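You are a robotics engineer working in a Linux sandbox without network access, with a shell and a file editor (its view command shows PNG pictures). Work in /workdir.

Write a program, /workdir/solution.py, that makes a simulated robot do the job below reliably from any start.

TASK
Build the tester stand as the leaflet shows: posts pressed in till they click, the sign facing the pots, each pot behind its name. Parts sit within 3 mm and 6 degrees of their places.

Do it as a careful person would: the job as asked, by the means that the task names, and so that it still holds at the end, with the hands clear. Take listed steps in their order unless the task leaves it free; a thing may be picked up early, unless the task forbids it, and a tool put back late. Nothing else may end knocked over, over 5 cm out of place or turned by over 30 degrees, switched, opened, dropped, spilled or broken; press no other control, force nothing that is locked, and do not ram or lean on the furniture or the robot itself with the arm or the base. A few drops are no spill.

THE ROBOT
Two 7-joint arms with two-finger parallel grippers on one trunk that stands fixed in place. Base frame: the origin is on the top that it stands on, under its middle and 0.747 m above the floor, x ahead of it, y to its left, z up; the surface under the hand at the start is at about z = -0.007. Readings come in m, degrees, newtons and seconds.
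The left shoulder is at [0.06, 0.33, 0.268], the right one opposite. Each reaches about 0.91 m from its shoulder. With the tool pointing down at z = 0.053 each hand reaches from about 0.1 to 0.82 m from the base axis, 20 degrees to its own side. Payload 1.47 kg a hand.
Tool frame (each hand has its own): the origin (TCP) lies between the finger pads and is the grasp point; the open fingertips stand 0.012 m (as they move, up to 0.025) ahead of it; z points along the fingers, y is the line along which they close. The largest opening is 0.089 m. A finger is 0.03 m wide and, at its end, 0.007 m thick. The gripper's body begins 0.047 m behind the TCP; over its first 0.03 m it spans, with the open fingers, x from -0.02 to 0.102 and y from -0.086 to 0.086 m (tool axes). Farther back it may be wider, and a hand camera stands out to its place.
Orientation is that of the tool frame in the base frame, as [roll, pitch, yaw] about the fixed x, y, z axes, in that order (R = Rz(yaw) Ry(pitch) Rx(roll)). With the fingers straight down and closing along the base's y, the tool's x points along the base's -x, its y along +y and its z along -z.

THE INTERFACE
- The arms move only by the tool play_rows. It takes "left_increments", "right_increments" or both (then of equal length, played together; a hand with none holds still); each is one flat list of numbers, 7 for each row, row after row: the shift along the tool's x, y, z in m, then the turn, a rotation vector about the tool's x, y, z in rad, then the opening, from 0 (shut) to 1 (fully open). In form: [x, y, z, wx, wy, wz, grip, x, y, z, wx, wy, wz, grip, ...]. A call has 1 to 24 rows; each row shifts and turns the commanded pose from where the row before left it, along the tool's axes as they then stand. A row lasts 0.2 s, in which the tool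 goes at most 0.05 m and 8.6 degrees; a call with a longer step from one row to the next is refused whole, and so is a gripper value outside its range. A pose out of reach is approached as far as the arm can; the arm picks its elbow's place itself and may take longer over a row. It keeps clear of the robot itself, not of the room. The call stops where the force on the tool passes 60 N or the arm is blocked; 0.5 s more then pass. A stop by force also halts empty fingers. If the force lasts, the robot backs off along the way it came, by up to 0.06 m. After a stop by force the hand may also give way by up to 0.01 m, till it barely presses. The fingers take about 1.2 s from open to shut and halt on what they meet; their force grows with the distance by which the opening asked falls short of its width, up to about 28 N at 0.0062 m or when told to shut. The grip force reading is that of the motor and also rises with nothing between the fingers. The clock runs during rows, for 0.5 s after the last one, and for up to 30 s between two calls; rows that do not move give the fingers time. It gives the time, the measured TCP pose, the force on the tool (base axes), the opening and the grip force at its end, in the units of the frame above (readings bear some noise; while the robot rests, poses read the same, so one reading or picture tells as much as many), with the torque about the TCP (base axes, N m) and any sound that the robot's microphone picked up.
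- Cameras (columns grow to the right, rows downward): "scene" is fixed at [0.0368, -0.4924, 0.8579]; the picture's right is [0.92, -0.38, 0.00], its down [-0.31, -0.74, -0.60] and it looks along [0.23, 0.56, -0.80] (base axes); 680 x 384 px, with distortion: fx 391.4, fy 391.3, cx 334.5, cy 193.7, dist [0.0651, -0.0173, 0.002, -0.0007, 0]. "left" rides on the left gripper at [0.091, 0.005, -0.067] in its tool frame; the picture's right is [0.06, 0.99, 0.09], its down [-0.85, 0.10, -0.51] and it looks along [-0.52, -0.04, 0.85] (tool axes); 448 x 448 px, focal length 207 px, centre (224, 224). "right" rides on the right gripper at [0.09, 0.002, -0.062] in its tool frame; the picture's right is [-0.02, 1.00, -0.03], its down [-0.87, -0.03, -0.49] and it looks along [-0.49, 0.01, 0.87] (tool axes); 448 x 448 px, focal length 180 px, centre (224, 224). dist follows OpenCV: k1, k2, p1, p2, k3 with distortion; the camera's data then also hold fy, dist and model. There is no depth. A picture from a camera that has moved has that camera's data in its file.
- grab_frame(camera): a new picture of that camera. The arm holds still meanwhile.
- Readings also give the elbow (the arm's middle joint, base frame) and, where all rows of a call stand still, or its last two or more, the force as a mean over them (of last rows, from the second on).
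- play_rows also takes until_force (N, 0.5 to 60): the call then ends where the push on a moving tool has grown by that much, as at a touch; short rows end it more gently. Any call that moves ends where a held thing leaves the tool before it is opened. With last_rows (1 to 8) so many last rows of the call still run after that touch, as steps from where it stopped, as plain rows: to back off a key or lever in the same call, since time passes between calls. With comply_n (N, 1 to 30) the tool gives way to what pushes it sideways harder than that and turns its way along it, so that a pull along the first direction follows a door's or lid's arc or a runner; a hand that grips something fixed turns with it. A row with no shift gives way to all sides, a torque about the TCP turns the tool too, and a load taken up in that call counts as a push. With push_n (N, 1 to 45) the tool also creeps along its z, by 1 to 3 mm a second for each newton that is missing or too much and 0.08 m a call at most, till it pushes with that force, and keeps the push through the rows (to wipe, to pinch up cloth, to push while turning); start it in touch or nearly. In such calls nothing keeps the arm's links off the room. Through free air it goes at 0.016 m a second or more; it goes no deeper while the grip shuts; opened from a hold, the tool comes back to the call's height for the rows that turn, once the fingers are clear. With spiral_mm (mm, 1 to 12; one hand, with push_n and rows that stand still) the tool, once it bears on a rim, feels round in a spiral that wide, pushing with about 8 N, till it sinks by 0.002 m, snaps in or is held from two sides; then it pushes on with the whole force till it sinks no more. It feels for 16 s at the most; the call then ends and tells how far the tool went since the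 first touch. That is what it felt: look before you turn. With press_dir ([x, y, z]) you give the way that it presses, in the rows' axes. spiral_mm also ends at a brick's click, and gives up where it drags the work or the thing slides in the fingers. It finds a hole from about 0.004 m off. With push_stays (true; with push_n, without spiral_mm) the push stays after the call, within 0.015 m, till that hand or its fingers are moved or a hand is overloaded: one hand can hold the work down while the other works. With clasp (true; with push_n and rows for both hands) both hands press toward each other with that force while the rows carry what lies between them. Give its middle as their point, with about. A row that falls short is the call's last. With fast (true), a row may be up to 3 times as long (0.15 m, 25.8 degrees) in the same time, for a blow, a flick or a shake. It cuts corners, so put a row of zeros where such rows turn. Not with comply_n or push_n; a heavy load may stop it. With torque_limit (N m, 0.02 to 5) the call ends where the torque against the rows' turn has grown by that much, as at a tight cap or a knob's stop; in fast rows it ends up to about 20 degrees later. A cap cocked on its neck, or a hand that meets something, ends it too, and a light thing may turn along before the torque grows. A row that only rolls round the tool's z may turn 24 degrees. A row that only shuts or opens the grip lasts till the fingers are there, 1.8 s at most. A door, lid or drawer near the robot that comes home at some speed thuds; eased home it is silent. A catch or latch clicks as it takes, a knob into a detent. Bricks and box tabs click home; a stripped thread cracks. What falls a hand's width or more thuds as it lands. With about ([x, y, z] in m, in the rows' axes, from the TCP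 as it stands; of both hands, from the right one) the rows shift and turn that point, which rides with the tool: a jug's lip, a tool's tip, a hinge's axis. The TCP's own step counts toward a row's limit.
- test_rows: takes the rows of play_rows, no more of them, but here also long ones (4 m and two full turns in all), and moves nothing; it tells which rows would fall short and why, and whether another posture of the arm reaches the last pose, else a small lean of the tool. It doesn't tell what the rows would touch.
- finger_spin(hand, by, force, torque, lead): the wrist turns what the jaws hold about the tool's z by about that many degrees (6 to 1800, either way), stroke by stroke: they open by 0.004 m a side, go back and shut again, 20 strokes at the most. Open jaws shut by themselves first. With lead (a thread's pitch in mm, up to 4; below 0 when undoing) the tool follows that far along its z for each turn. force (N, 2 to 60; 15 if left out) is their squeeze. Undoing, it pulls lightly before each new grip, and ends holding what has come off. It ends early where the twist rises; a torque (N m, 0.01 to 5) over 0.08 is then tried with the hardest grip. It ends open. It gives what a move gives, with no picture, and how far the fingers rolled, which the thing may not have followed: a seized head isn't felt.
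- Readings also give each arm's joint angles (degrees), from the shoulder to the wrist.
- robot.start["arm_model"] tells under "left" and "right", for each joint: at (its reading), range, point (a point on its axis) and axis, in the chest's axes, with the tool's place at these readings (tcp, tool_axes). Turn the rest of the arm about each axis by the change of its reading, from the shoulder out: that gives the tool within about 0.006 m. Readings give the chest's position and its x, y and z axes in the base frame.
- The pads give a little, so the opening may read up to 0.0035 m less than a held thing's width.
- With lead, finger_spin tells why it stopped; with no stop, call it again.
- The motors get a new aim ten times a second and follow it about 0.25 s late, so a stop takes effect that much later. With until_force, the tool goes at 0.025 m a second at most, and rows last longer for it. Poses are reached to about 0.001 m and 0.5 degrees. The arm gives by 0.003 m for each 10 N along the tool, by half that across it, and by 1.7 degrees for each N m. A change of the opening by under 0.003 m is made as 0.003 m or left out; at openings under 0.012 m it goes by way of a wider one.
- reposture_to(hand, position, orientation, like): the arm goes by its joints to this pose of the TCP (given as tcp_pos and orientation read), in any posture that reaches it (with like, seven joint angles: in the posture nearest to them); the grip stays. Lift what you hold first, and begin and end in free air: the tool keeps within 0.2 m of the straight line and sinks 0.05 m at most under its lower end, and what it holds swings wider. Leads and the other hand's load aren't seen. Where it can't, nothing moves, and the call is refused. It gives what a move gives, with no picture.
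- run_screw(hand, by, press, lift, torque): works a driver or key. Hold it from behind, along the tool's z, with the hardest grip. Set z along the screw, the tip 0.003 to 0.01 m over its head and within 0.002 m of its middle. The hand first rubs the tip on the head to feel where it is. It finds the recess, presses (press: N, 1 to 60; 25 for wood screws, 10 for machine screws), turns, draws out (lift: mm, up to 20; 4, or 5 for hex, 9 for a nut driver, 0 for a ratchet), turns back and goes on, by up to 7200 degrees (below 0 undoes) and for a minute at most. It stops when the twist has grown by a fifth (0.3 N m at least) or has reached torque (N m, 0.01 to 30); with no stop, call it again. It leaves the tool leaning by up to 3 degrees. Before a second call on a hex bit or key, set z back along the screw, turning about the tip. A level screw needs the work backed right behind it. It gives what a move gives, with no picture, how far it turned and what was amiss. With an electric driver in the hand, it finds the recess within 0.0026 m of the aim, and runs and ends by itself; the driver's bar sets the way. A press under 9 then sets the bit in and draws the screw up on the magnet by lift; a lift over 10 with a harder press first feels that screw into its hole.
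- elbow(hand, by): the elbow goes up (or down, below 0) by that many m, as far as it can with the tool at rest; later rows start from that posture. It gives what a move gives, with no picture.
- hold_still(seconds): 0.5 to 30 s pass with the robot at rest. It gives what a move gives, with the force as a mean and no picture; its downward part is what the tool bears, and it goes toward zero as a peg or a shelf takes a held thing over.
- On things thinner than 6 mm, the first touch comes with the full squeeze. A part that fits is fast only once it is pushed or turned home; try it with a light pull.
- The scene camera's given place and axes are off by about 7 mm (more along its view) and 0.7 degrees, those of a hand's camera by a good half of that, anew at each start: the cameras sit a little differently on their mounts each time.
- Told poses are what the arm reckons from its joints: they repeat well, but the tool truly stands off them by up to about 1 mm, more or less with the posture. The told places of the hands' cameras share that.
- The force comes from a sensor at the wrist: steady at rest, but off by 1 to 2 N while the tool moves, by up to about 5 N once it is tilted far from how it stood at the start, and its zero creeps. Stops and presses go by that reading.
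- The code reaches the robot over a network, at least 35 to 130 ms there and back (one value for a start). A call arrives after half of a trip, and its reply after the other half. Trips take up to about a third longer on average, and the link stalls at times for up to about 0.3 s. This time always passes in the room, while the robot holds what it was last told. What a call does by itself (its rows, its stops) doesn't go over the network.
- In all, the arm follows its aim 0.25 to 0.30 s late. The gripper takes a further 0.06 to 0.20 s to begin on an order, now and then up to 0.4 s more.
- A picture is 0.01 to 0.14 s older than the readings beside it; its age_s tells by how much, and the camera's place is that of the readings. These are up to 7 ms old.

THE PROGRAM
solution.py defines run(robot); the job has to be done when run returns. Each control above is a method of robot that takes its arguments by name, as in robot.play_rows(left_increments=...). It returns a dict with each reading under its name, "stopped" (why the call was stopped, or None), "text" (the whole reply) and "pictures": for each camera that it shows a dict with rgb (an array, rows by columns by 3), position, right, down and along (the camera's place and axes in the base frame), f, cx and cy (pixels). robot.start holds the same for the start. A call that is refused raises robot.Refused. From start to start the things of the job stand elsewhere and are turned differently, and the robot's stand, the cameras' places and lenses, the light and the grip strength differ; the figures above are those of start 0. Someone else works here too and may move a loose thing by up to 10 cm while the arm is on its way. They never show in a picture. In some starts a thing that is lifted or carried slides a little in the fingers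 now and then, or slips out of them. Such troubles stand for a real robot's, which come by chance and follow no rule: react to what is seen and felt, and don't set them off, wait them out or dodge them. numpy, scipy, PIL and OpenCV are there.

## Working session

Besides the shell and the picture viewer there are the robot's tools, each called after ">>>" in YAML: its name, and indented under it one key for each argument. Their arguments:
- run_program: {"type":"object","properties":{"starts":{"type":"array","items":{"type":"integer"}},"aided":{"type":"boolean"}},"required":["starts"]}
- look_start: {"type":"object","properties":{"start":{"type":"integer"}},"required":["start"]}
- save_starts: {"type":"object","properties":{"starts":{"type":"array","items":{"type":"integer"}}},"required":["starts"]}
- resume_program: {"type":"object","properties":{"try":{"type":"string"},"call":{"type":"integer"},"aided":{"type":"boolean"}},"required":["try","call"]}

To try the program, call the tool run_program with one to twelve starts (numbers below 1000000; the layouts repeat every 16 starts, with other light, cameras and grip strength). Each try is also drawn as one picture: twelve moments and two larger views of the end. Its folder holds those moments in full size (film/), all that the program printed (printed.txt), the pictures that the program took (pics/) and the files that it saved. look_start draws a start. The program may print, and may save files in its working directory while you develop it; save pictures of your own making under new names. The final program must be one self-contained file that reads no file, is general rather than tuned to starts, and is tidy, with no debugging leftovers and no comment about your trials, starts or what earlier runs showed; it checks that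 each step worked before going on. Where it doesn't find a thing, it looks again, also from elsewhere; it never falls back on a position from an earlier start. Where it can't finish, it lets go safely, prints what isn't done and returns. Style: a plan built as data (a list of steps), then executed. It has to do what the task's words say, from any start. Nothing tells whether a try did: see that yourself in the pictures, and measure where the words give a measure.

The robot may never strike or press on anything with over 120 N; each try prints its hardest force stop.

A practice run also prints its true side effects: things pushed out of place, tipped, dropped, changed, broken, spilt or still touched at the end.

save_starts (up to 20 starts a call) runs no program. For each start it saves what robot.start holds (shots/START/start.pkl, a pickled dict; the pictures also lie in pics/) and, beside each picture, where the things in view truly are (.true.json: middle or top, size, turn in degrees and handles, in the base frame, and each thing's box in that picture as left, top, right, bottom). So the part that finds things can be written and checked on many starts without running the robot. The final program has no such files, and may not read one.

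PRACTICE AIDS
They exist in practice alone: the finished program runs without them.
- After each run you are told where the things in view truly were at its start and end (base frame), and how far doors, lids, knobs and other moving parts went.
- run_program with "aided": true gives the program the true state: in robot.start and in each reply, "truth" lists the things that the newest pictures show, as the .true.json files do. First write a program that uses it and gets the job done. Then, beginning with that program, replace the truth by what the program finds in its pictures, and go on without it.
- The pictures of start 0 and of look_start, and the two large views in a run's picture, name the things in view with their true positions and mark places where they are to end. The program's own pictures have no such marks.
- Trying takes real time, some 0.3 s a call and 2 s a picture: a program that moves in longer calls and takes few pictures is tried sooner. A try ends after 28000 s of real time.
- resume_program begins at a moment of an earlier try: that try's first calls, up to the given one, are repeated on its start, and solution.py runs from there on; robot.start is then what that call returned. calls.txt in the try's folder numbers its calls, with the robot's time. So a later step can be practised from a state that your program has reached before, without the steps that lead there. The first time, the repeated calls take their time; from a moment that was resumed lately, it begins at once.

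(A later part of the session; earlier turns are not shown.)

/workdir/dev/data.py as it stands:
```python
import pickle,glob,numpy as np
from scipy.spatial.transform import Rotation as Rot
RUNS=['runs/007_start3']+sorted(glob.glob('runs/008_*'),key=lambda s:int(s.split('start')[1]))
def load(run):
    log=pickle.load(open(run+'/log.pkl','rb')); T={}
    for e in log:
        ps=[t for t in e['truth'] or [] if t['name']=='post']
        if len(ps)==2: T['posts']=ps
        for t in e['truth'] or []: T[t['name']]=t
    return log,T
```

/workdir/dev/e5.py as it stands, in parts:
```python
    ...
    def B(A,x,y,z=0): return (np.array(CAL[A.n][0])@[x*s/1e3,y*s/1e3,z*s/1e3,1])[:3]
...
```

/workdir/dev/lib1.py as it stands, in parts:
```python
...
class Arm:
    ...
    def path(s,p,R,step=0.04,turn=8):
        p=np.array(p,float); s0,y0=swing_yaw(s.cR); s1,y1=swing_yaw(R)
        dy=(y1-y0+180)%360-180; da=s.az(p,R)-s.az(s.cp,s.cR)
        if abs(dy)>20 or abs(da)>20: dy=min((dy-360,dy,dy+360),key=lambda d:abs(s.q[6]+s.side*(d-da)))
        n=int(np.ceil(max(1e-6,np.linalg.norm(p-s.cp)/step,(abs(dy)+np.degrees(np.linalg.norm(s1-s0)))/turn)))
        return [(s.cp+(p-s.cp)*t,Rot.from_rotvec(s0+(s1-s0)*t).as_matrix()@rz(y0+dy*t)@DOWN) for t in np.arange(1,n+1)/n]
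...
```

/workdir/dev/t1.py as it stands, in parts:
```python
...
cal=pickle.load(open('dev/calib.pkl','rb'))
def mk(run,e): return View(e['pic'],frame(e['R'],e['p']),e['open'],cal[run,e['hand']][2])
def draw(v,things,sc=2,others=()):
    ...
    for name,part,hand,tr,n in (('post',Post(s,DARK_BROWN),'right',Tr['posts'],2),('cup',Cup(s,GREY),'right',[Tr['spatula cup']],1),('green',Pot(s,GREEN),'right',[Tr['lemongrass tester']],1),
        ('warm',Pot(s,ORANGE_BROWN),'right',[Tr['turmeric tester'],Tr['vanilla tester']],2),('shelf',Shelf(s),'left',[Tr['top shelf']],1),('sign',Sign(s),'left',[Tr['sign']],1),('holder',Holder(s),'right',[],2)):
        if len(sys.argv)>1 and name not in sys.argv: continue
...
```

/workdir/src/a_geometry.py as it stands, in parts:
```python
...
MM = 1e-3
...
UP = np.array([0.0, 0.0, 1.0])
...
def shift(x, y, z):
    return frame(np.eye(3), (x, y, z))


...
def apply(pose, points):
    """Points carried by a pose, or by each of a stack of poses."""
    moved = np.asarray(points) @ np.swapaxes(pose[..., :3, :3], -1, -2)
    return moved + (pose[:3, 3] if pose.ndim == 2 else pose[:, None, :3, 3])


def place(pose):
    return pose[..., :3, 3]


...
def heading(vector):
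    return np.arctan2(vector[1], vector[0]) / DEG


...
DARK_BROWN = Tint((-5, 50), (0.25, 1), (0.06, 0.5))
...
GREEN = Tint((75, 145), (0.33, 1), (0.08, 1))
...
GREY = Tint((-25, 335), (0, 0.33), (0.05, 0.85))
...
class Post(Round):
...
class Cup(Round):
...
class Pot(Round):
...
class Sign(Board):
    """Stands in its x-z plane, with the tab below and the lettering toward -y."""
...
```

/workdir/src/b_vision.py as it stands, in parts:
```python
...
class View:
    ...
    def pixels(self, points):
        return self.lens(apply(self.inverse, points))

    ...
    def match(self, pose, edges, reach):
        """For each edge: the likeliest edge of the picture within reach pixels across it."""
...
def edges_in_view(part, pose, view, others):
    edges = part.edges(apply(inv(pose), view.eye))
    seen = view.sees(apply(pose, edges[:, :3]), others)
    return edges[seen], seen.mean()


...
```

View /workdir/start0/pics/000_scene.png

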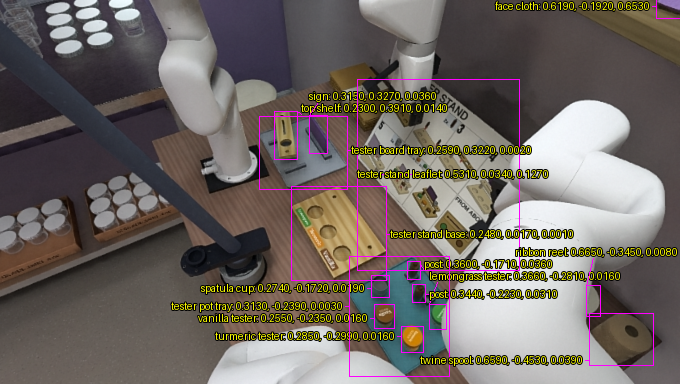

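```bash
cd /workdir && cat dev/e4.py; cat dev/e5.py; cat dev/c4.py; cat mont.py; ls v runs runs/009_start13
```

```text
def run(robot):
    L=Arm(robot,'left'); Rr=Arm(robot,'right')
    T={t['name']:t for t in robot.start['truth']}
    try:
        Rr.begin(); Rr.park(); L.begin()
        b=np.array(T['tester stand base']['centre'])
        for A in (L,Rr):
            sd=A.side
            A.look([0.26,0.07,0],sd*10,0.33,tag='first')
            A.look(b,sd*10,0.22,tag='base')
            A.look(b,sd*90,0.24,lean=-25,tag='base')
            A.look(b,sd*90,0.22,lean=15,tag='base')
            A.look(b,sd*180,0.22,tag='base')
            c=b+[0.0,0.33,0] if sd>0 else b+[0.04,-0.26,0]
            rep=A.look(c,sd*180,0.30,tag='tray')
            T.update({t['name']:t for t in rep['truth']})
            A.look(c,sd*90,0.28,tag='tray')
            if sd>0:
                A.look(T['sign']['centre'],60,0.22,lean=10,roll=-15,tag='sign')
                A.look(T['top shelf']['centre'],150,0.22,tag='shelf')
            else:
                A.look(c+[0.04,0.03,0],-60,0.2,tag='posts')
                A.look(c+[0.04,0.03,0],-170,0.2,tag='posts')
            A.go([0.32,0.33*sd,0.25],down(sd*140),say=False); A.park()
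        robot.grab_frame(camera='scene')
    finally: save()
def run(robot):
    L=Arm(robot,'left'); Rr=Arm(robot,'right')
    T={t['name']:t for t in robot.start['truth']}; posts=[t for t in robot.start['truth'] if t['name']=='post']
    s=.956
    def B(A,x,y,z=0): return (np.array(CAL[A.n][0])@[x*s/1e3,y*s/1e3,z*s/1e3,1])[:3]
    def tr(n,A):
        print('  TRUTH',[(t['centre'],t['yaw'],t['tilt'],t['foot_top_z']) for t in A.shot('chk '+n)['truth'] if t['name']==n])
    def pick(A,c,ztip,R,w,wo):
        p=np.array([c[0],c[1],ztip+tip(w)]); A.grip=wo/.0887
        A.go(p+[0,0,.1],R,say=False); A.go(p,step=.02,say=False); A.shot('pre'); r=A.setgrip(0,2); print('grip',A.open,r[A.n+'_grasp_force'],A.F); A.go(p+[0,0,.11],step=.02,say=False); A.shot('held')
    def show(A,O,R):
        sd=A.side
        A.go([0.29,0.06*sd,0.17],R,say=False)
        O.go([0.29,-0.13*sd,0.2],down(90*sd,60),say=False); O.go([0.29,-0.03*sd,0.19],down(90*sd,75),say=False); O.shot('side'); A.shot('sideown'); O.go([0.29,-0.13*sd,0.2],down(90*sd,40),say=False); O.go([0.32,-0.33*sd,0.25],down(-sd*140),say=False); O.park()
    try:
        L.begin(); L.park(); Rr.begin()
        for k,t in enumerate(posts):
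            pick(Rr,t['centre'],t['foot_top_z'][1]-.035,down(0),.021,.05)
            if k==0: show(Rr,L,down(0))
            h=B(Rr,95*(2*k-1),46); z0=h[2]+.072*s-.035+.025
            p=np.array([h[0]+.002*k,h[1],z0])
            Rr.go(p+[0,0,.08],down(0),say=False); Rr.go(p+[0,0,.005],step=.02); Rr.shot('over')
            Rr.go(p-[0,0,.014],step=.002,still=0,until_force=4); print('depth',(z0-Rr.p[2])*1e3)
            if k==0:
                for f in (5,10,15,20,30,45):
                    r=Rr.play([(Rr.cp,Rr.cR)]*6,push_n=f); print(f,r['t'],'depth %.1f'%((z0-Rr.p[2])*1e3),Rr.F)
            else:
                r=Rr.play([(Rr.cp,Rr.cR)]*6,push_n=45,spiral_mm=4); print(r['t'],'depth %.1f'%((z0-Rr.p[2])*1e3),Rr.F,Rr.p-p)
            Rr.setgrip(.05); Rr.go(Rr.cp+[0,0,.09],step=.02,say=False); tr('post',Rr)
        Rr.go([0.32,-0.33,0.25],down(-140),say=False); Rr.park()
        t=T['top shelf']; L.go([0.32,0.33,0.25],down(90),say=False)
        pick(L,t['centre'],t['foot_top_z'][0],down(t['yaw']+180),.05,.075)
        h=B(L,0,46); yb=np.degrees(np.arctan2(CAL['left'][0][1][0],CAL['left'][0][0][0]))
        z0=h[2]+.062*s+tip(.05); p=np.array([h[0],h[1],z0])
        L.go(p+[0,0,.05],down(yb+180),say=False); L.go(p+[0,0,.006],step=.02); L.shot('over')
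        L.go(p-[0,0,.016],step=.002,still=0,until_force=4); print('depth',(z0-L.p[2])*1e3)
        r=L.play([(L.cp,L.cR)]*6,push_n=20,spiral_mm=3); print(r['t'],'depth %.1f'%((z0-L.p[2])*1e3),L.F,L.p-p)
        L.setgrip(.075); L.go(L.cp+[0,0,.09],step=.02,say=False); tr('top shelf',L)
        t=T['sign']; L.go([0.32,0.3,0.2],down(90),say=False)
        pick(L,t['centre'],t['foot_top_z'][1]-.03,down(t['yaw']+180),.005,.04)
        show(L,Rr,down(0))
        h=B(L,-30.5,46); z0=h[2]+(.064+.078)*s-.03+.025; p=np.array([h[0],h[1],z0])
        L.go(p+[0,0,.03],down(yb+180),say=False); L.go(p+[0,0,.006],step=.02); L.shot('over')
        L.go(p-[0,0,.02],step=.002,still=0,until_force=4); print('depth',(z0-L.p[2])*1e3)
        r=L.play([(L.cp,L.cR)]*6,push_n=15,spiral_mm=3); print(r['t'],'depth %.1f'%((z0-L.p[2])*1e3),L.F,L.p-p)
        L.setgrip(.04); L.go(L.cp+[0,0,.07],step=.02,say=False); tr('sign',L)
        L.go([0.32,0.33,0.25],down(140),say=False); L.grip=1; L.park()
        for n,x,y,z,H,R in (('spatula cup',51.5,46,64,45,down(90)),('vanilla tester',75,-26,0,40,down(0))):
            t=T[n]; Rr.go([.3,-.2,.2],down(-90 if n[0]=='s' else -20),say=False)
            pick(Rr,t['centre'],t['foot_top_z'][1]-.014,Rr.cR,.04,.06)
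            show(Rr,L,down(0)) if 0 else None
            Rr.go([0.29,-0.2,0.27],down(0),say=False)
            L.go([0.3,0.2,0.3],down(270,30),say=False); L.go([0.29,-0.11,0.29],down(270,75),say=False); L.shot('side'); Rr.shot('sideown'); L.go([0.3,0.3,0.3],down(270,0),say=False)
            h=B(Rr,x,y,z); z0=h[2]+H*s/1e3-.014+tip(.04); p=np.array([h[0],h[1],z0])
            Rr.go([p[0],p[1]-.05,.2],down(-270) if n[0]=='s' else R,say=False); Rr.go(p+[0,0,.03],say=False); Rr.go(p+[0,0,.006],step=.02); Rr.shot('over')
            Rr.go(p-[0,0,.025],step=.002,still=0,until_force=3); print('depth',(z0-Rr.p[2])*1e3)
            r=Rr.play([(Rr.cp,Rr.cR)]*6,push_n=10,spiral_mm=3); print(r['t'],'depth %.1f'%((z0-Rr.p[2])*1e3),Rr.F,Rr.p-p)
            Rr.setgrip(.06); Rr.go([*Rr.cp[:2],.2],step=.02,say=False); tr(n,Rr)
        robot.grab_frame(camera='scene')
    finally: save()
from c1 import *
from scipy.optimize import least_squares
import itertools,time
D0[:]=np.array([78,95,46,5.2,75,-26,23.4,75,-64,33.7,9.8,0.3])*MM
BA=np.vstack(base_all(D0))
def chamfer(v):
    if not hasattr(v,'ch'):
        im=cv2.GaussianBlur(v.img,(0,0),.6); gx=cv2.Sobel(im,-1,1,0)/8; gy=cv2.Sobel(im,-1,0,1)/8
        a,b,c=(gx*gx).sum(2),(gx*gy).sum(2),(gy*gy).sum(2)
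        th=.5*np.arctan2(2*b,a-c); mag=np.sqrt(a+c)/(20+im.mean(2))*1000
        e=cv2.Canny((mag*np.cos(th)).astype(np.int16),(mag*np.sin(th)).astype(np.int16),25,50,L2gradient=True)>0
        v.ch=np.stack([cv2.distanceTransform((~(e&(abs(np.sin(th-k*np.pi/8))<.38))).astype(np.uint8),cv2.DIST_L2,3) for k in range(8)])
    return v.ch
def scores(v,Ts,E,tol):
    M=v.back@Ts; Q=E[:,:3]@M[:,:3,:3].transpose(0,2,1)+M[:,None,:3,3]
    uv=v.lens(Q); t=v.lens(Q+1e-4*E[:,3:]@M[:,:3,:3].transpose(0,2,1))-uv
    k=np.round(np.arctan2(t[...,0],-t[...,1])*8/np.pi).astype(int)%8
    u,w=np.moveaxis(np.clip(uv.round(),0,447).astype(int),-1,0)
    seen=v.free[w,u]>0
    return np.where(seen,1/(1+(chamfer(v)[k,w,u]/tol)**2),.3).mean(1)
def blobs(mask,amin):
    n,lab,st,_=cv2.connectedComponentsWithStats(mask.astype(np.uint8))
    return [np.argwhere(lab==i)[:,::-1].astype(float) for i in 1+np.argsort(-st[1:,4]) if st[i,4]>=amin]
def find_base(v):
    H,S,V=np.moveaxis(cv2.cvtColor(v.img/255,cv2.COLOR_RGB2HSV),-1,0); Ts=[]
    for b in blobs(cv2.morphologyEx(((H>75)&(H<150)&(S>.3)&(V>.1)).astype(np.uint8),cv2.MORPH_CLOSE,np.ones((5,5))),60)[:4]:
        (x,y),(a,c),ang=cv2.minAreaRect((v.on(b,.011)[:,:2]*1000).astype('f'))
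        if a<c: a,c,ang=c,a,ang+90
        if not(45<a<95 and 10<c<32): continue
        for turn,da,k,sc in itertools.product((0,180),np.arange(-8,8.1,1),(-1,0,1),np.arange(.84,1.17,.02)):
            R=rz(ang+turn+da); p=v.eye+(np.array([x*MM,y*MM,.011])-v.eye)/sc
            Ts.append(frame(R,p-R@[k*.075,-.064,0]))
    Ts=np.array(Ts); sc=scores(v,Ts,BA[::4],3); X=Ts[sc.argmax()]
    for reach in (6,5,4,3,2,2):
        E=BA[vis(apply(inv(X),v.eye))]; m=match(v,X,E,reach)
        X=X@twist(solve(lambda x:(((v.px(apply(X@twist(x),E[:,:3]))-m[0])*m[1]).sum(1),m[2]),6,np.array([.02]*3+[.02 if reach<5 else .001]*2+[.02]),reach/2))
    good=m[2]*(abs(m[3])<.8)
    return np.mean(good[m[4]]),X,E[good>.3,:3]
def handeye(views,found):
    obs=[v.px(apply(X,P)) for v,(q,X,P) in zip(views,found)]; X=found[0][1]
    def res(x): return np.concatenate([(v.lens(apply(inv(v.told@twist(x[:6]))@frame(rz(np.degrees(x[9])),x[6:9]),P*x[10]))-o).ravel() for v,(q,X,P),o in zip(views,found,obs)])
    r=least_squares(res,np.r_[np.zeros(6),X[:3,3],np.arctan2(X[1,0],X[0,0]),1],method='lm'); x=r.x
    return frame(rz(np.degrees(x[9])),x[6:9]),x[10],twist(x[:6]),np.sqrt(np.mean(r.fun**2))
if __name__=='__main__':
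  out={}
  for run in RUNS:
    log,Tr=load(run); b=Tr['tester stand base']
    T0=frame(rz(b['yaw']),[*b['centre'][:2],(b['foot_top_z'][1]+b['foot_top_z'][0]+b['centre'][2])/3+b['size'][0]*.036]); s0=b['size'][0]/.25
    for h in('left','right'):
        vs=[View(e['pic'],frame(e['R'],e['p']),e['open']) for e in log if e['tag'] in('base','first') and e['hand']==h]
        f=[find_base(v) for v in vs]; T,s,fix,rms=handeye(vs,f); out[run,h]=T,s,fix
        print(run[9:],h[0],'q%.2f'%min(a[0] for a in f),(T-T0)[:3,3]*1e3,'ds%% %.2f'%((s/s0-1)*100),fix[:3,3]*1e3,np.degrees(Rot.from_matrix(fix[:3,:3]).as_rotvec()),'rms %.2f'%rms)
  pickle.dump(out,open('dev/calib.pkl','wb'))
import sys,cv2,numpy as np
# mont.py out cols scale rot files...
out,cols,sc,rot=sys.argv[1],int(sys.argv[2]),float(sys.argv[3]),int(sys.argv[4])
ims=[]
for f in sys.argv[5:]:
    crop=None
    if ':' in f: f,c=f.split(':'); crop=[int(v) for v in c.split(',')]
    im=cv2.imread(f)
    if crop: im=im[crop[1]:crop[3],crop[0]:crop[2]]
    if rot: im=im[::-1,::-1]
    im=cv2.resize(im,None,fx=sc,fy=sc,interpolation=cv2.INTER_CUBIC if sc>=1 else cv2.INTER_AREA)
    lab='/'.join(x for x in f.split('/') if x not in('runs','pics','v'))[:-4]
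    cv2.putText(im,lab,(3,12),0,0.4,(0,255,255),1); ims.append(im)
h=max(i.shape[0] for i in ims); w=max(i.shape[1] for i in ims)
rows=(len(ims)+cols-1)//cols
M=np.zeros((rows*h,cols*w,3),np.uint8)
for k,i in enumerate(ims): M[k//cols*h:k//cols*h+i.shape[0],k%cols*w:k%cols*w+i.shape[1]]=i
cv2.imwrite(out,M)
runs:
002_start0
003_start13
005_start0
006_start0
007_start3
008_start0
008_start1
008_start10
008_start11
008_start12
008_start13
008_start15
008_start2
008_start4
008_start5
008_start7
008_start9
009_start13

runs/009_start13:
calls.txt
film
film.png
log.pkl
pics
printed.txt
solution.py

v:
a.png
b.png
d_00.png
d_01.png
d_02.png
d_03.png
d_04.png
d_05.png
d_06.png
d_07.png
d_08.png
d_09.png
d_10.png
d_11.png
d_12.png
d_13.png
d_14.png
d_15.png
d_16.png
d_17.png
d_18.png
d_19.png
d_20.png
d_21.png
d_22.png
d_23.png
d_24.png
d_25.png
d_26.png
d_27.png
d_28.png
d_29.png
d_30.png
d_31.png
scenes0.png
scenes1.png
```

```bash
cd /workdir && export OPENBLAS_NUM_THREADS=1 && cat > dev/t2.py <<'EOF'
from t1 import *
RES=pickle.load(open('dev/res.pkl','rb'))
ims=[]
for run,name in (('runs/007_start3','sign'),('runs/008_start4','sign'),('runs/008_start5','sign')):
    log,Tr=load(run); B,s,_=cal[run,'right']
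    part=Sign(s); T=RES[run,name][0][1]
    print((place(T)-Tr['sign']['centre'])*1e3,heading(T[:3,0]),Tr['sign'])
    for e in log:
        if e['hand']=='left' and e['tag'] in('tray','sign'):
            v=mk(run,e); im=draw(v,[(part,T)],2); c=(v.pixels(place(T))*2).astype(int); c=np.clip(c,170,896-170)
            ims.append(im[c[1]-170:c[1]+170,c[0]-170:c[0]+170])
cv2.imwrite('v/a.png',np.vstack([np.hstack(ims[i:i+3]) for i in range(0,9,3)]))
EOF
python3 dev/t2.py
```

```text
[ -0.1  -0.6 -10.9] 91.77653466207825 {'name': 'sign', 'centre': [0.357, 0.415, 0.04], 'size': [0.126, 0.005, 0.082], 'yaw': 92.0, 'tilt': 0, 'foot_top_z': [-0.001, 0.081]}
[  0.9   0.6 -10.4] 89.8497353444656 {'name': 'sign', 'centre': [0.336, 0.459, 0.041], 'size': [0.128, 0.005, 0.083], 'yaw': 90.0, 'tilt': 0, 'foot_top_z': [-0.001, 0.082]}
[ 0.4 -0.  14.7] 87.20457970664822 {'name': 'sign', 'centre': [0.305, 0.366, 0.04], 'size': [0.115, 0.005, 0.075], 'yaw': 87.0, 'tilt': 0, 'foot_top_z': [0.003, 0.078]}
```

View /workdir/v/a.png

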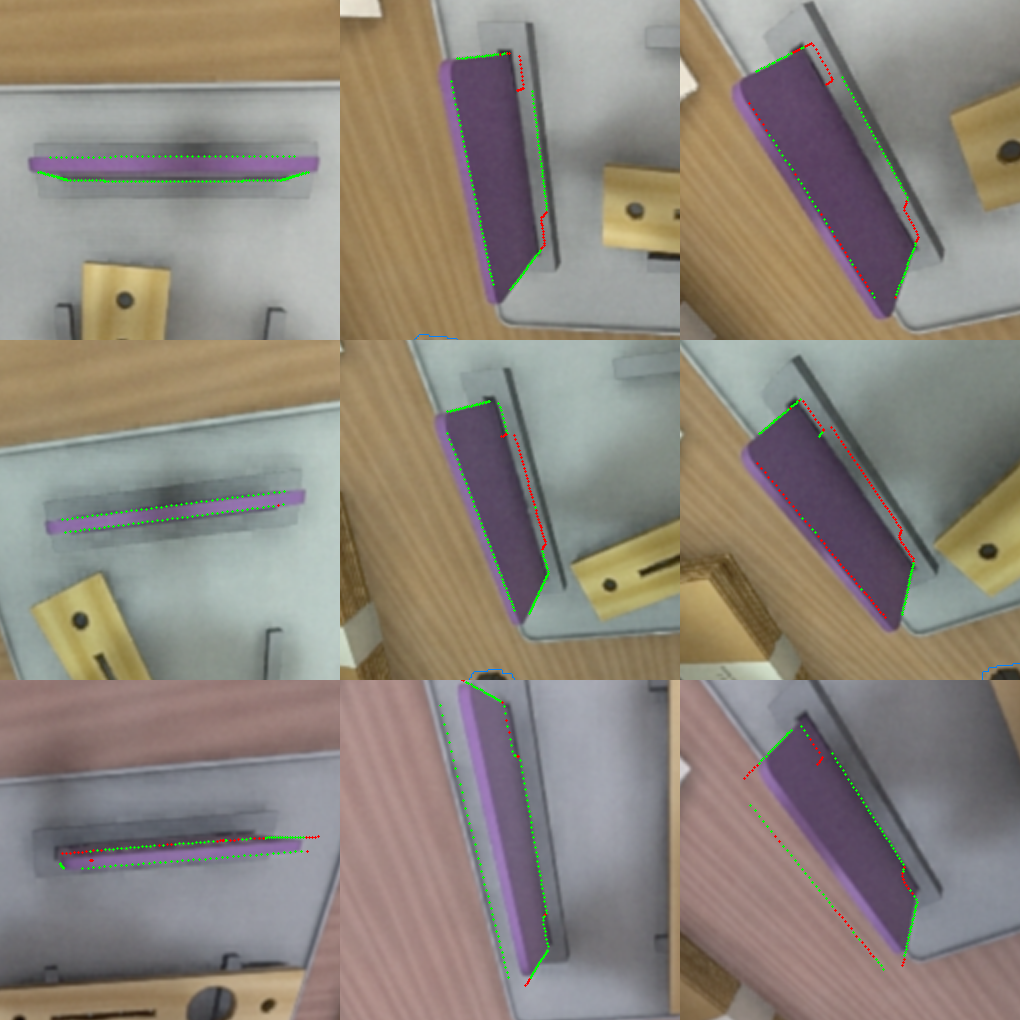

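```bash
cd /workdir && export OPENBLAS_NUM_THREADS=1 && cat > dev/t3.py <<'EOF'
from t1 import *
ims=[]
run='runs/008_start13'
log,Tr=load(run); B,s,_=cal[run,'right']
print(s,B[2,3]-.018*s,[ (n,Tr[n]['size'],Tr[n]['foot_top_z']) for n in('spatula cup','lemongrass tester','post','tester pot tray')])
for e in log:
    if e['hand']=='right' and e['tag'] in('posts',):
        v=mk(run,e)
        for part,t in ((Post(s,DARK_BROWN),Tr['posts'][0]),(Cup(s,GREY),Tr['spatula cup']),(Pot(s,GREEN),Tr['lemongrass tester']),(Pot(s,GREEN),Tr['vanilla tester'])):
            T=shift(*t['centre']); im=draw(v,[(part,T)],3.5); c=(v.pixels(place(T))*3.5).astype(int); c=np.clip(c,150,1568-150)
            ims.append(im[c[1]-150:c[1]+150,c[0]-150:c[0]+150])
cv2.imwrite('v/a.png',np.vstack([np.hstack(ims[i:i+4]) for i in range(0,8,4)]))
st=pickle.load(open('shots/0/start.pkl','rb')); print(st['arm_model']['right'])
EOF
python3 dev/t3.py
```

```text
0.9559181010384602 -0.006428534392098995 [('spatula cup', [0.041, 0.041, 0.043], [-0.002, 0.041]), ('lemongrass tester', [0.042, 0.042, 0.038], [-0.002, 0.036]), ('post', [0.021, 0.021, 0.069], [0.003, 0.072]), ('tester pot tray', [0.21, 0.191, 0.02], [-0.006, 0.014])]
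{'at': [79.8, -31.35, -59.8, 124.61, -27.9, 74.4, -147.84], 'range': [[-175.0, 175.0], [-116.0, 118.0], [-175.0, 175.0], [-3.0, 181.0], [-175.0, 175.0], [-95.0, 178.0], [-175.0, 175.0]], 'point': [[0.06, -0.33, 0.0], [0.06, -0.33, 0.0], [0.033, -0.48, 0.2503], [0.0816, -0.4659, 0.264], [0.3957, -0.311, 0.2376], [0.3957, -0.311, 0.2376], [0.46, -0.2707, 0.1405]], 'axis': [[0.0, 0.0, 1.0], [-0.9842, 0.1772, 0.0], [-0.0922, -0.512, 0.854], [-0.3643, 0.8155, 0.4497], [0.8151, 0.5128, -0.2697], [-0.5327, 0.8463, -0.001], [-0.0002, -0.0013, -1.0]], 'slides': [False, False, False, False, False, False, False], 'tcp': [0.46, -0.2709, -0.0093], 'tool_axes': [[-1.0, -0.0005, 0.0002], [-0.0005, 1.0, -0.0013], [-0.0002, -0.0013, -1.0]]}
```

View /workdir/v/a.png

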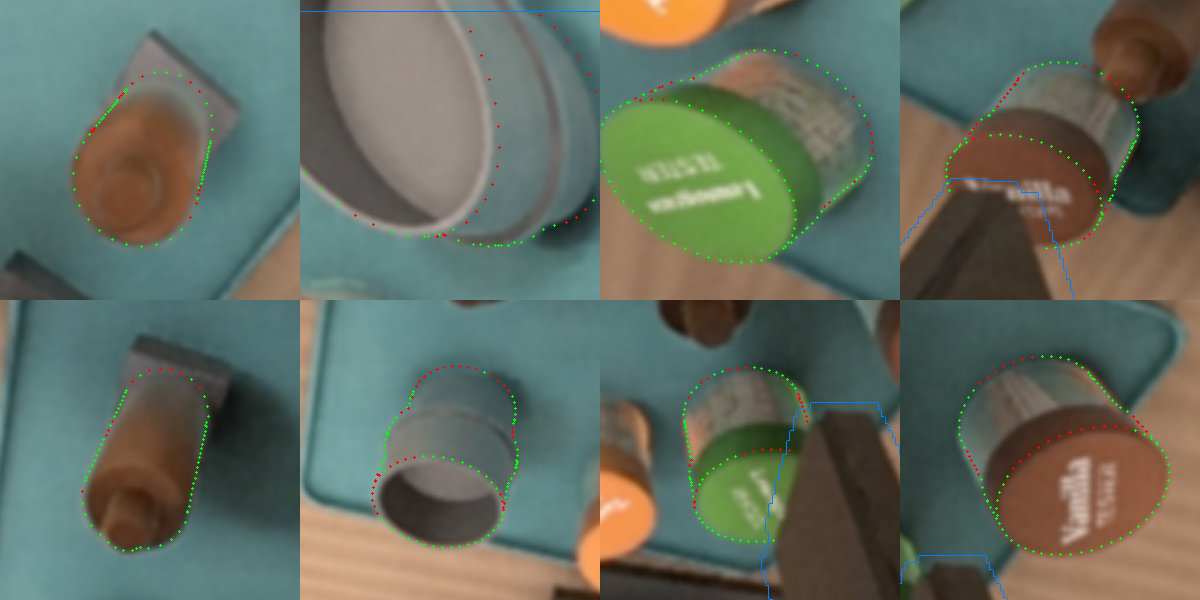

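```bash
cd /workdir && export OPENBLAS_NUM_THREADS=1 && cat > dev/t4.py <<'EOF'
from t1 import *
import collections
acc=collections.defaultdict(list)
for run in RUNS:
    log,Tr=load(run); B,s,_=cal[run,'right']
    vs=[mk(run,e) for e in log if e['hand']=='right' and e['tag'] in('posts','tray')]
    for nm,part,t in (('cup',Cup(s,GREY),Tr['spatula cup']),('pot',Pot(s,GREEN),Tr['lemongrass tester']),('pot',Pot(s,GREEN),Tr['vanilla tester']),('pot',Pot(s,GREEN),Tr['turmeric tester']),*[('post',Post(s,GREY),p) for p in Tr['posts']]):
        if t['tilt']>1: continue
        T=shift(*t['centre'][:2],(t['centre'][2]+sum(t['foot_top_z']))/3)
        for v in vs:
            E,_=edges_in_view(part,T,v,())
            if len(E)<10: continue
            m=v.match(T,E,3); P=E[:,:3]; r=norm(P[:,:2],axis=1); u=np.c_[P[:,:2]/r[:,None],0*r]
            p0=v.pixels(apply(T,P)); jr=((v.pixels(apply(T,P+u*MM*s))-p0)*m.across).sum(1); jz=((v.pixels(apply(T,P+UP*MM*s))-p0)*m.across).sum(1)
            for e,rr,a,b,o,w in zip(E,r,jr,jz,m.offset,m.weight):
                acc[nm,round(rr/s/MM,1),'side' if abs(e[5])>.5 else round(e[2]/s/MM,1)].append((a,b,o,w))
for k,a in acc.items():
    a=np.array(a); r=least_squares(lambda x:(a[:,:2]@x-a[:,2])*a[:,3],[0,0],loss='cauchy',f_scale=.5)
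    print(k,len(a),'w %.2f'%a[:,3].mean(),'dr,dz',r.x.round(2).tolist(),'mad %.2f'%np.median(abs(r.fun[a[:,3]>.5])))
EOF
python3 dev/t4.py; python3 - <<'EOF'
import sys; sys.path.insert(0,'/workdir/dev')
import os; os.chdir('/workdir')
from t1 import *
ims=[]
for run in RUNS[:12]:
    log,Tr=load(run); e=[e for e in log if e['tag']=='first'][0]
    ims.append(cv2.resize(e['pic']['rgb'][::-1,::-1,::-1],(300,300),interpolation=cv2.INTER_AREA)); print(cal[run,'left'][1].round(3),Tr['tester stand leaflet'])
cv2.imwrite('v/a.png',np.vstack([np.hstack(ims[i:i+4]) for i in range(0,12,4)]))
EOF
```

```text
('cup', np.float64(18.0), np.float64(-22.5)) 901 w 0.94 dr,dz [-0.46, 0.48] mad 0.65
('cup', np.float64(21.3), np.float64(-0.5)) 762 w 1.00 dr,dz [-0.17, 0.21] mad 0.57
('cup', np.float64(21.3), np.float64(2.0)) 647 w 1.00 dr,dz [-0.14, 0.78] mad 0.60
('cup', np.float64(21.3), 'side') 206 w 1.00 dr,dz [-0.14, 0.12] mad 0.48
('cup', np.float64(19.6), np.float64(22.5)) 2351 w 0.99 dr,dz [-0.99, -0.37] mad 0.62
('cup', np.float64(19.6), 'side') 324 w 0.99 dr,dz [-0.75, -0.23] mad 0.78
('cup', np.float64(18.0), 'side') 178 w 0.95 dr,dz [0.17, 0.12] mad 0.68
('pot', np.float64(20.7), np.float64(-20.0)) 3704 w 0.97 dr,dz [0.54, 1.16] mad 0.65
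('pot', np.float64(20.7), 'side') 1951 w 0.99 dr,dz [0.1, -0.06] mad 0.92
('pot', np.float64(22.0), np.float64(7.0)) 1343 w 0.99 dr,dz [-0.63, 0.1] mad 0.49
('pot', np.float64(22.0), np.float64(20.0)) 7973 w 1.00 dr,dz [-0.26, -0.59] mad 0.43
('pot', np.float64(22.0), 'side') 1679 w 1.00 dr,dz [-0.43, 0.93] mad 0.46
('post', np.float64(11.0), np.float64(-25.0)) 1100 w 0.98 dr,dz [-0.39, -0.17] mad 0.81
('post', np.float64(11.0), np.float64(25.0)) 1338 w 1.00 dr,dz [-0.22, -0.96] mad 0.43
('post', np.float64(11.0), 'side') 3400 w 1.00 dr,dz [-0.42, 0.25] mad 0.52
('post', np.float64(4.5), np.float64(36.0)) 157 w 1.00 dr,dz [-0.42, -0.45] mad 0.60
('post', np.float64(4.5), np.float64(-36.0)) 2 w 1.00 dr,dz [14.07, 25.23] mad 0.00
1.054 {'name': 'tester stand leaflet', 'centre': [0.542, 0.119, 0.13], 'size': [0.438, 0.201, 0.277], 'yaw': -89.0, 'tilt': 0, 'foot_top_z': [-0.008, 0.268]}
0.942 {'name': 'tester stand leaflet', 'centre': [0.531, 0.034, 0.127], 'size': [0.425, 0.195, 0.269], 'yaw': -81.0, 'tilt': 0, 'foot_top_z': [-0.007, 0.262]}
1.011 {'name': 'tester stand leaflet', 'centre': [0.506, 0.186, 0.126], 'size': [0.426, 0.195, 0.269], 'yaw': -85.0, 'tilt': 0, 'foot_top_z': [-0.009, 0.26]}
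1.046 {'name': 'tester stand leaflet', 'centre': [0.52, 0.179, 0.138], 'size': [0.443, 0.203, 0.28], 'yaw': -84.0, 'tilt': 0, 'foot_top_z': [-0.002, 0.278]}
1.066 {'name': 'tester stand leaflet', 'centre': [0.523, 0.158, 0.12], 'size': [0.408, 0.187, 0.258], 'yaw': -89.0, 'tilt': 0, 'foot_top_z': [-0.008, 0.249]}
0.961 {'name': 'tester stand leaflet', 'centre': [0.49, 0.09, 0.124], 'size': [0.403, 0.185, 0.255], 'yaw': -86.0, 'tilt': 0, 'foot_top_z': [-0.004, 0.251]}
0.956 {'name': 'tester stand leaflet', 'centre': [0.553, 0.045, 0.124], 'size': [0.415, 0.19, 0.262], 'yaw': -91.0, 'tilt': 0, 'foot_top_z': [-0.007, 0.255]}
0.968 {'name': 'tester stand leaflet', 'centre': [0.528, 0.108, 0.134], 'size': [0.443, 0.203, 0.28], 'yaw': -89.0, 'tilt': 0, 'foot_top_z': [-0.006, 0.274]}
1.055 {'name': 'tester stand leaflet', 'centre': [0.514, 0.25, 0.131], 'size': [0.444, 0.204, 0.28], 'yaw': -85.0, 'tilt': 0, 'foot_top_z': [-0.009, 0.271]}
1.004 {'name': 'tester stand leaflet', 'centre': [0.498, -0.01, 0.142], 'size': [0.455, 0.209, 0.287], 'yaw': -92.0, 'tilt': 0, 'foot_top_z': [-0.002, 0.285]}
0.934 {'name': 'tester stand leaflet', 'centre': [0.538, -0.013, 0.125], 'size': [0.422, 0.194, 0.267], 'yaw': -93.0, 'tilt': 0, 'foot_top_z': [-0.009, 0.258]}
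0.954 {'name': 'tester stand leaflet', 'centre': [0.523, -0.022, 0.131], 'size': [0.434, 0.199, 0.274], 'yaw': -97.0, 'tilt': 0, 'foot_top_z': [-0.006, 0.268]}
```

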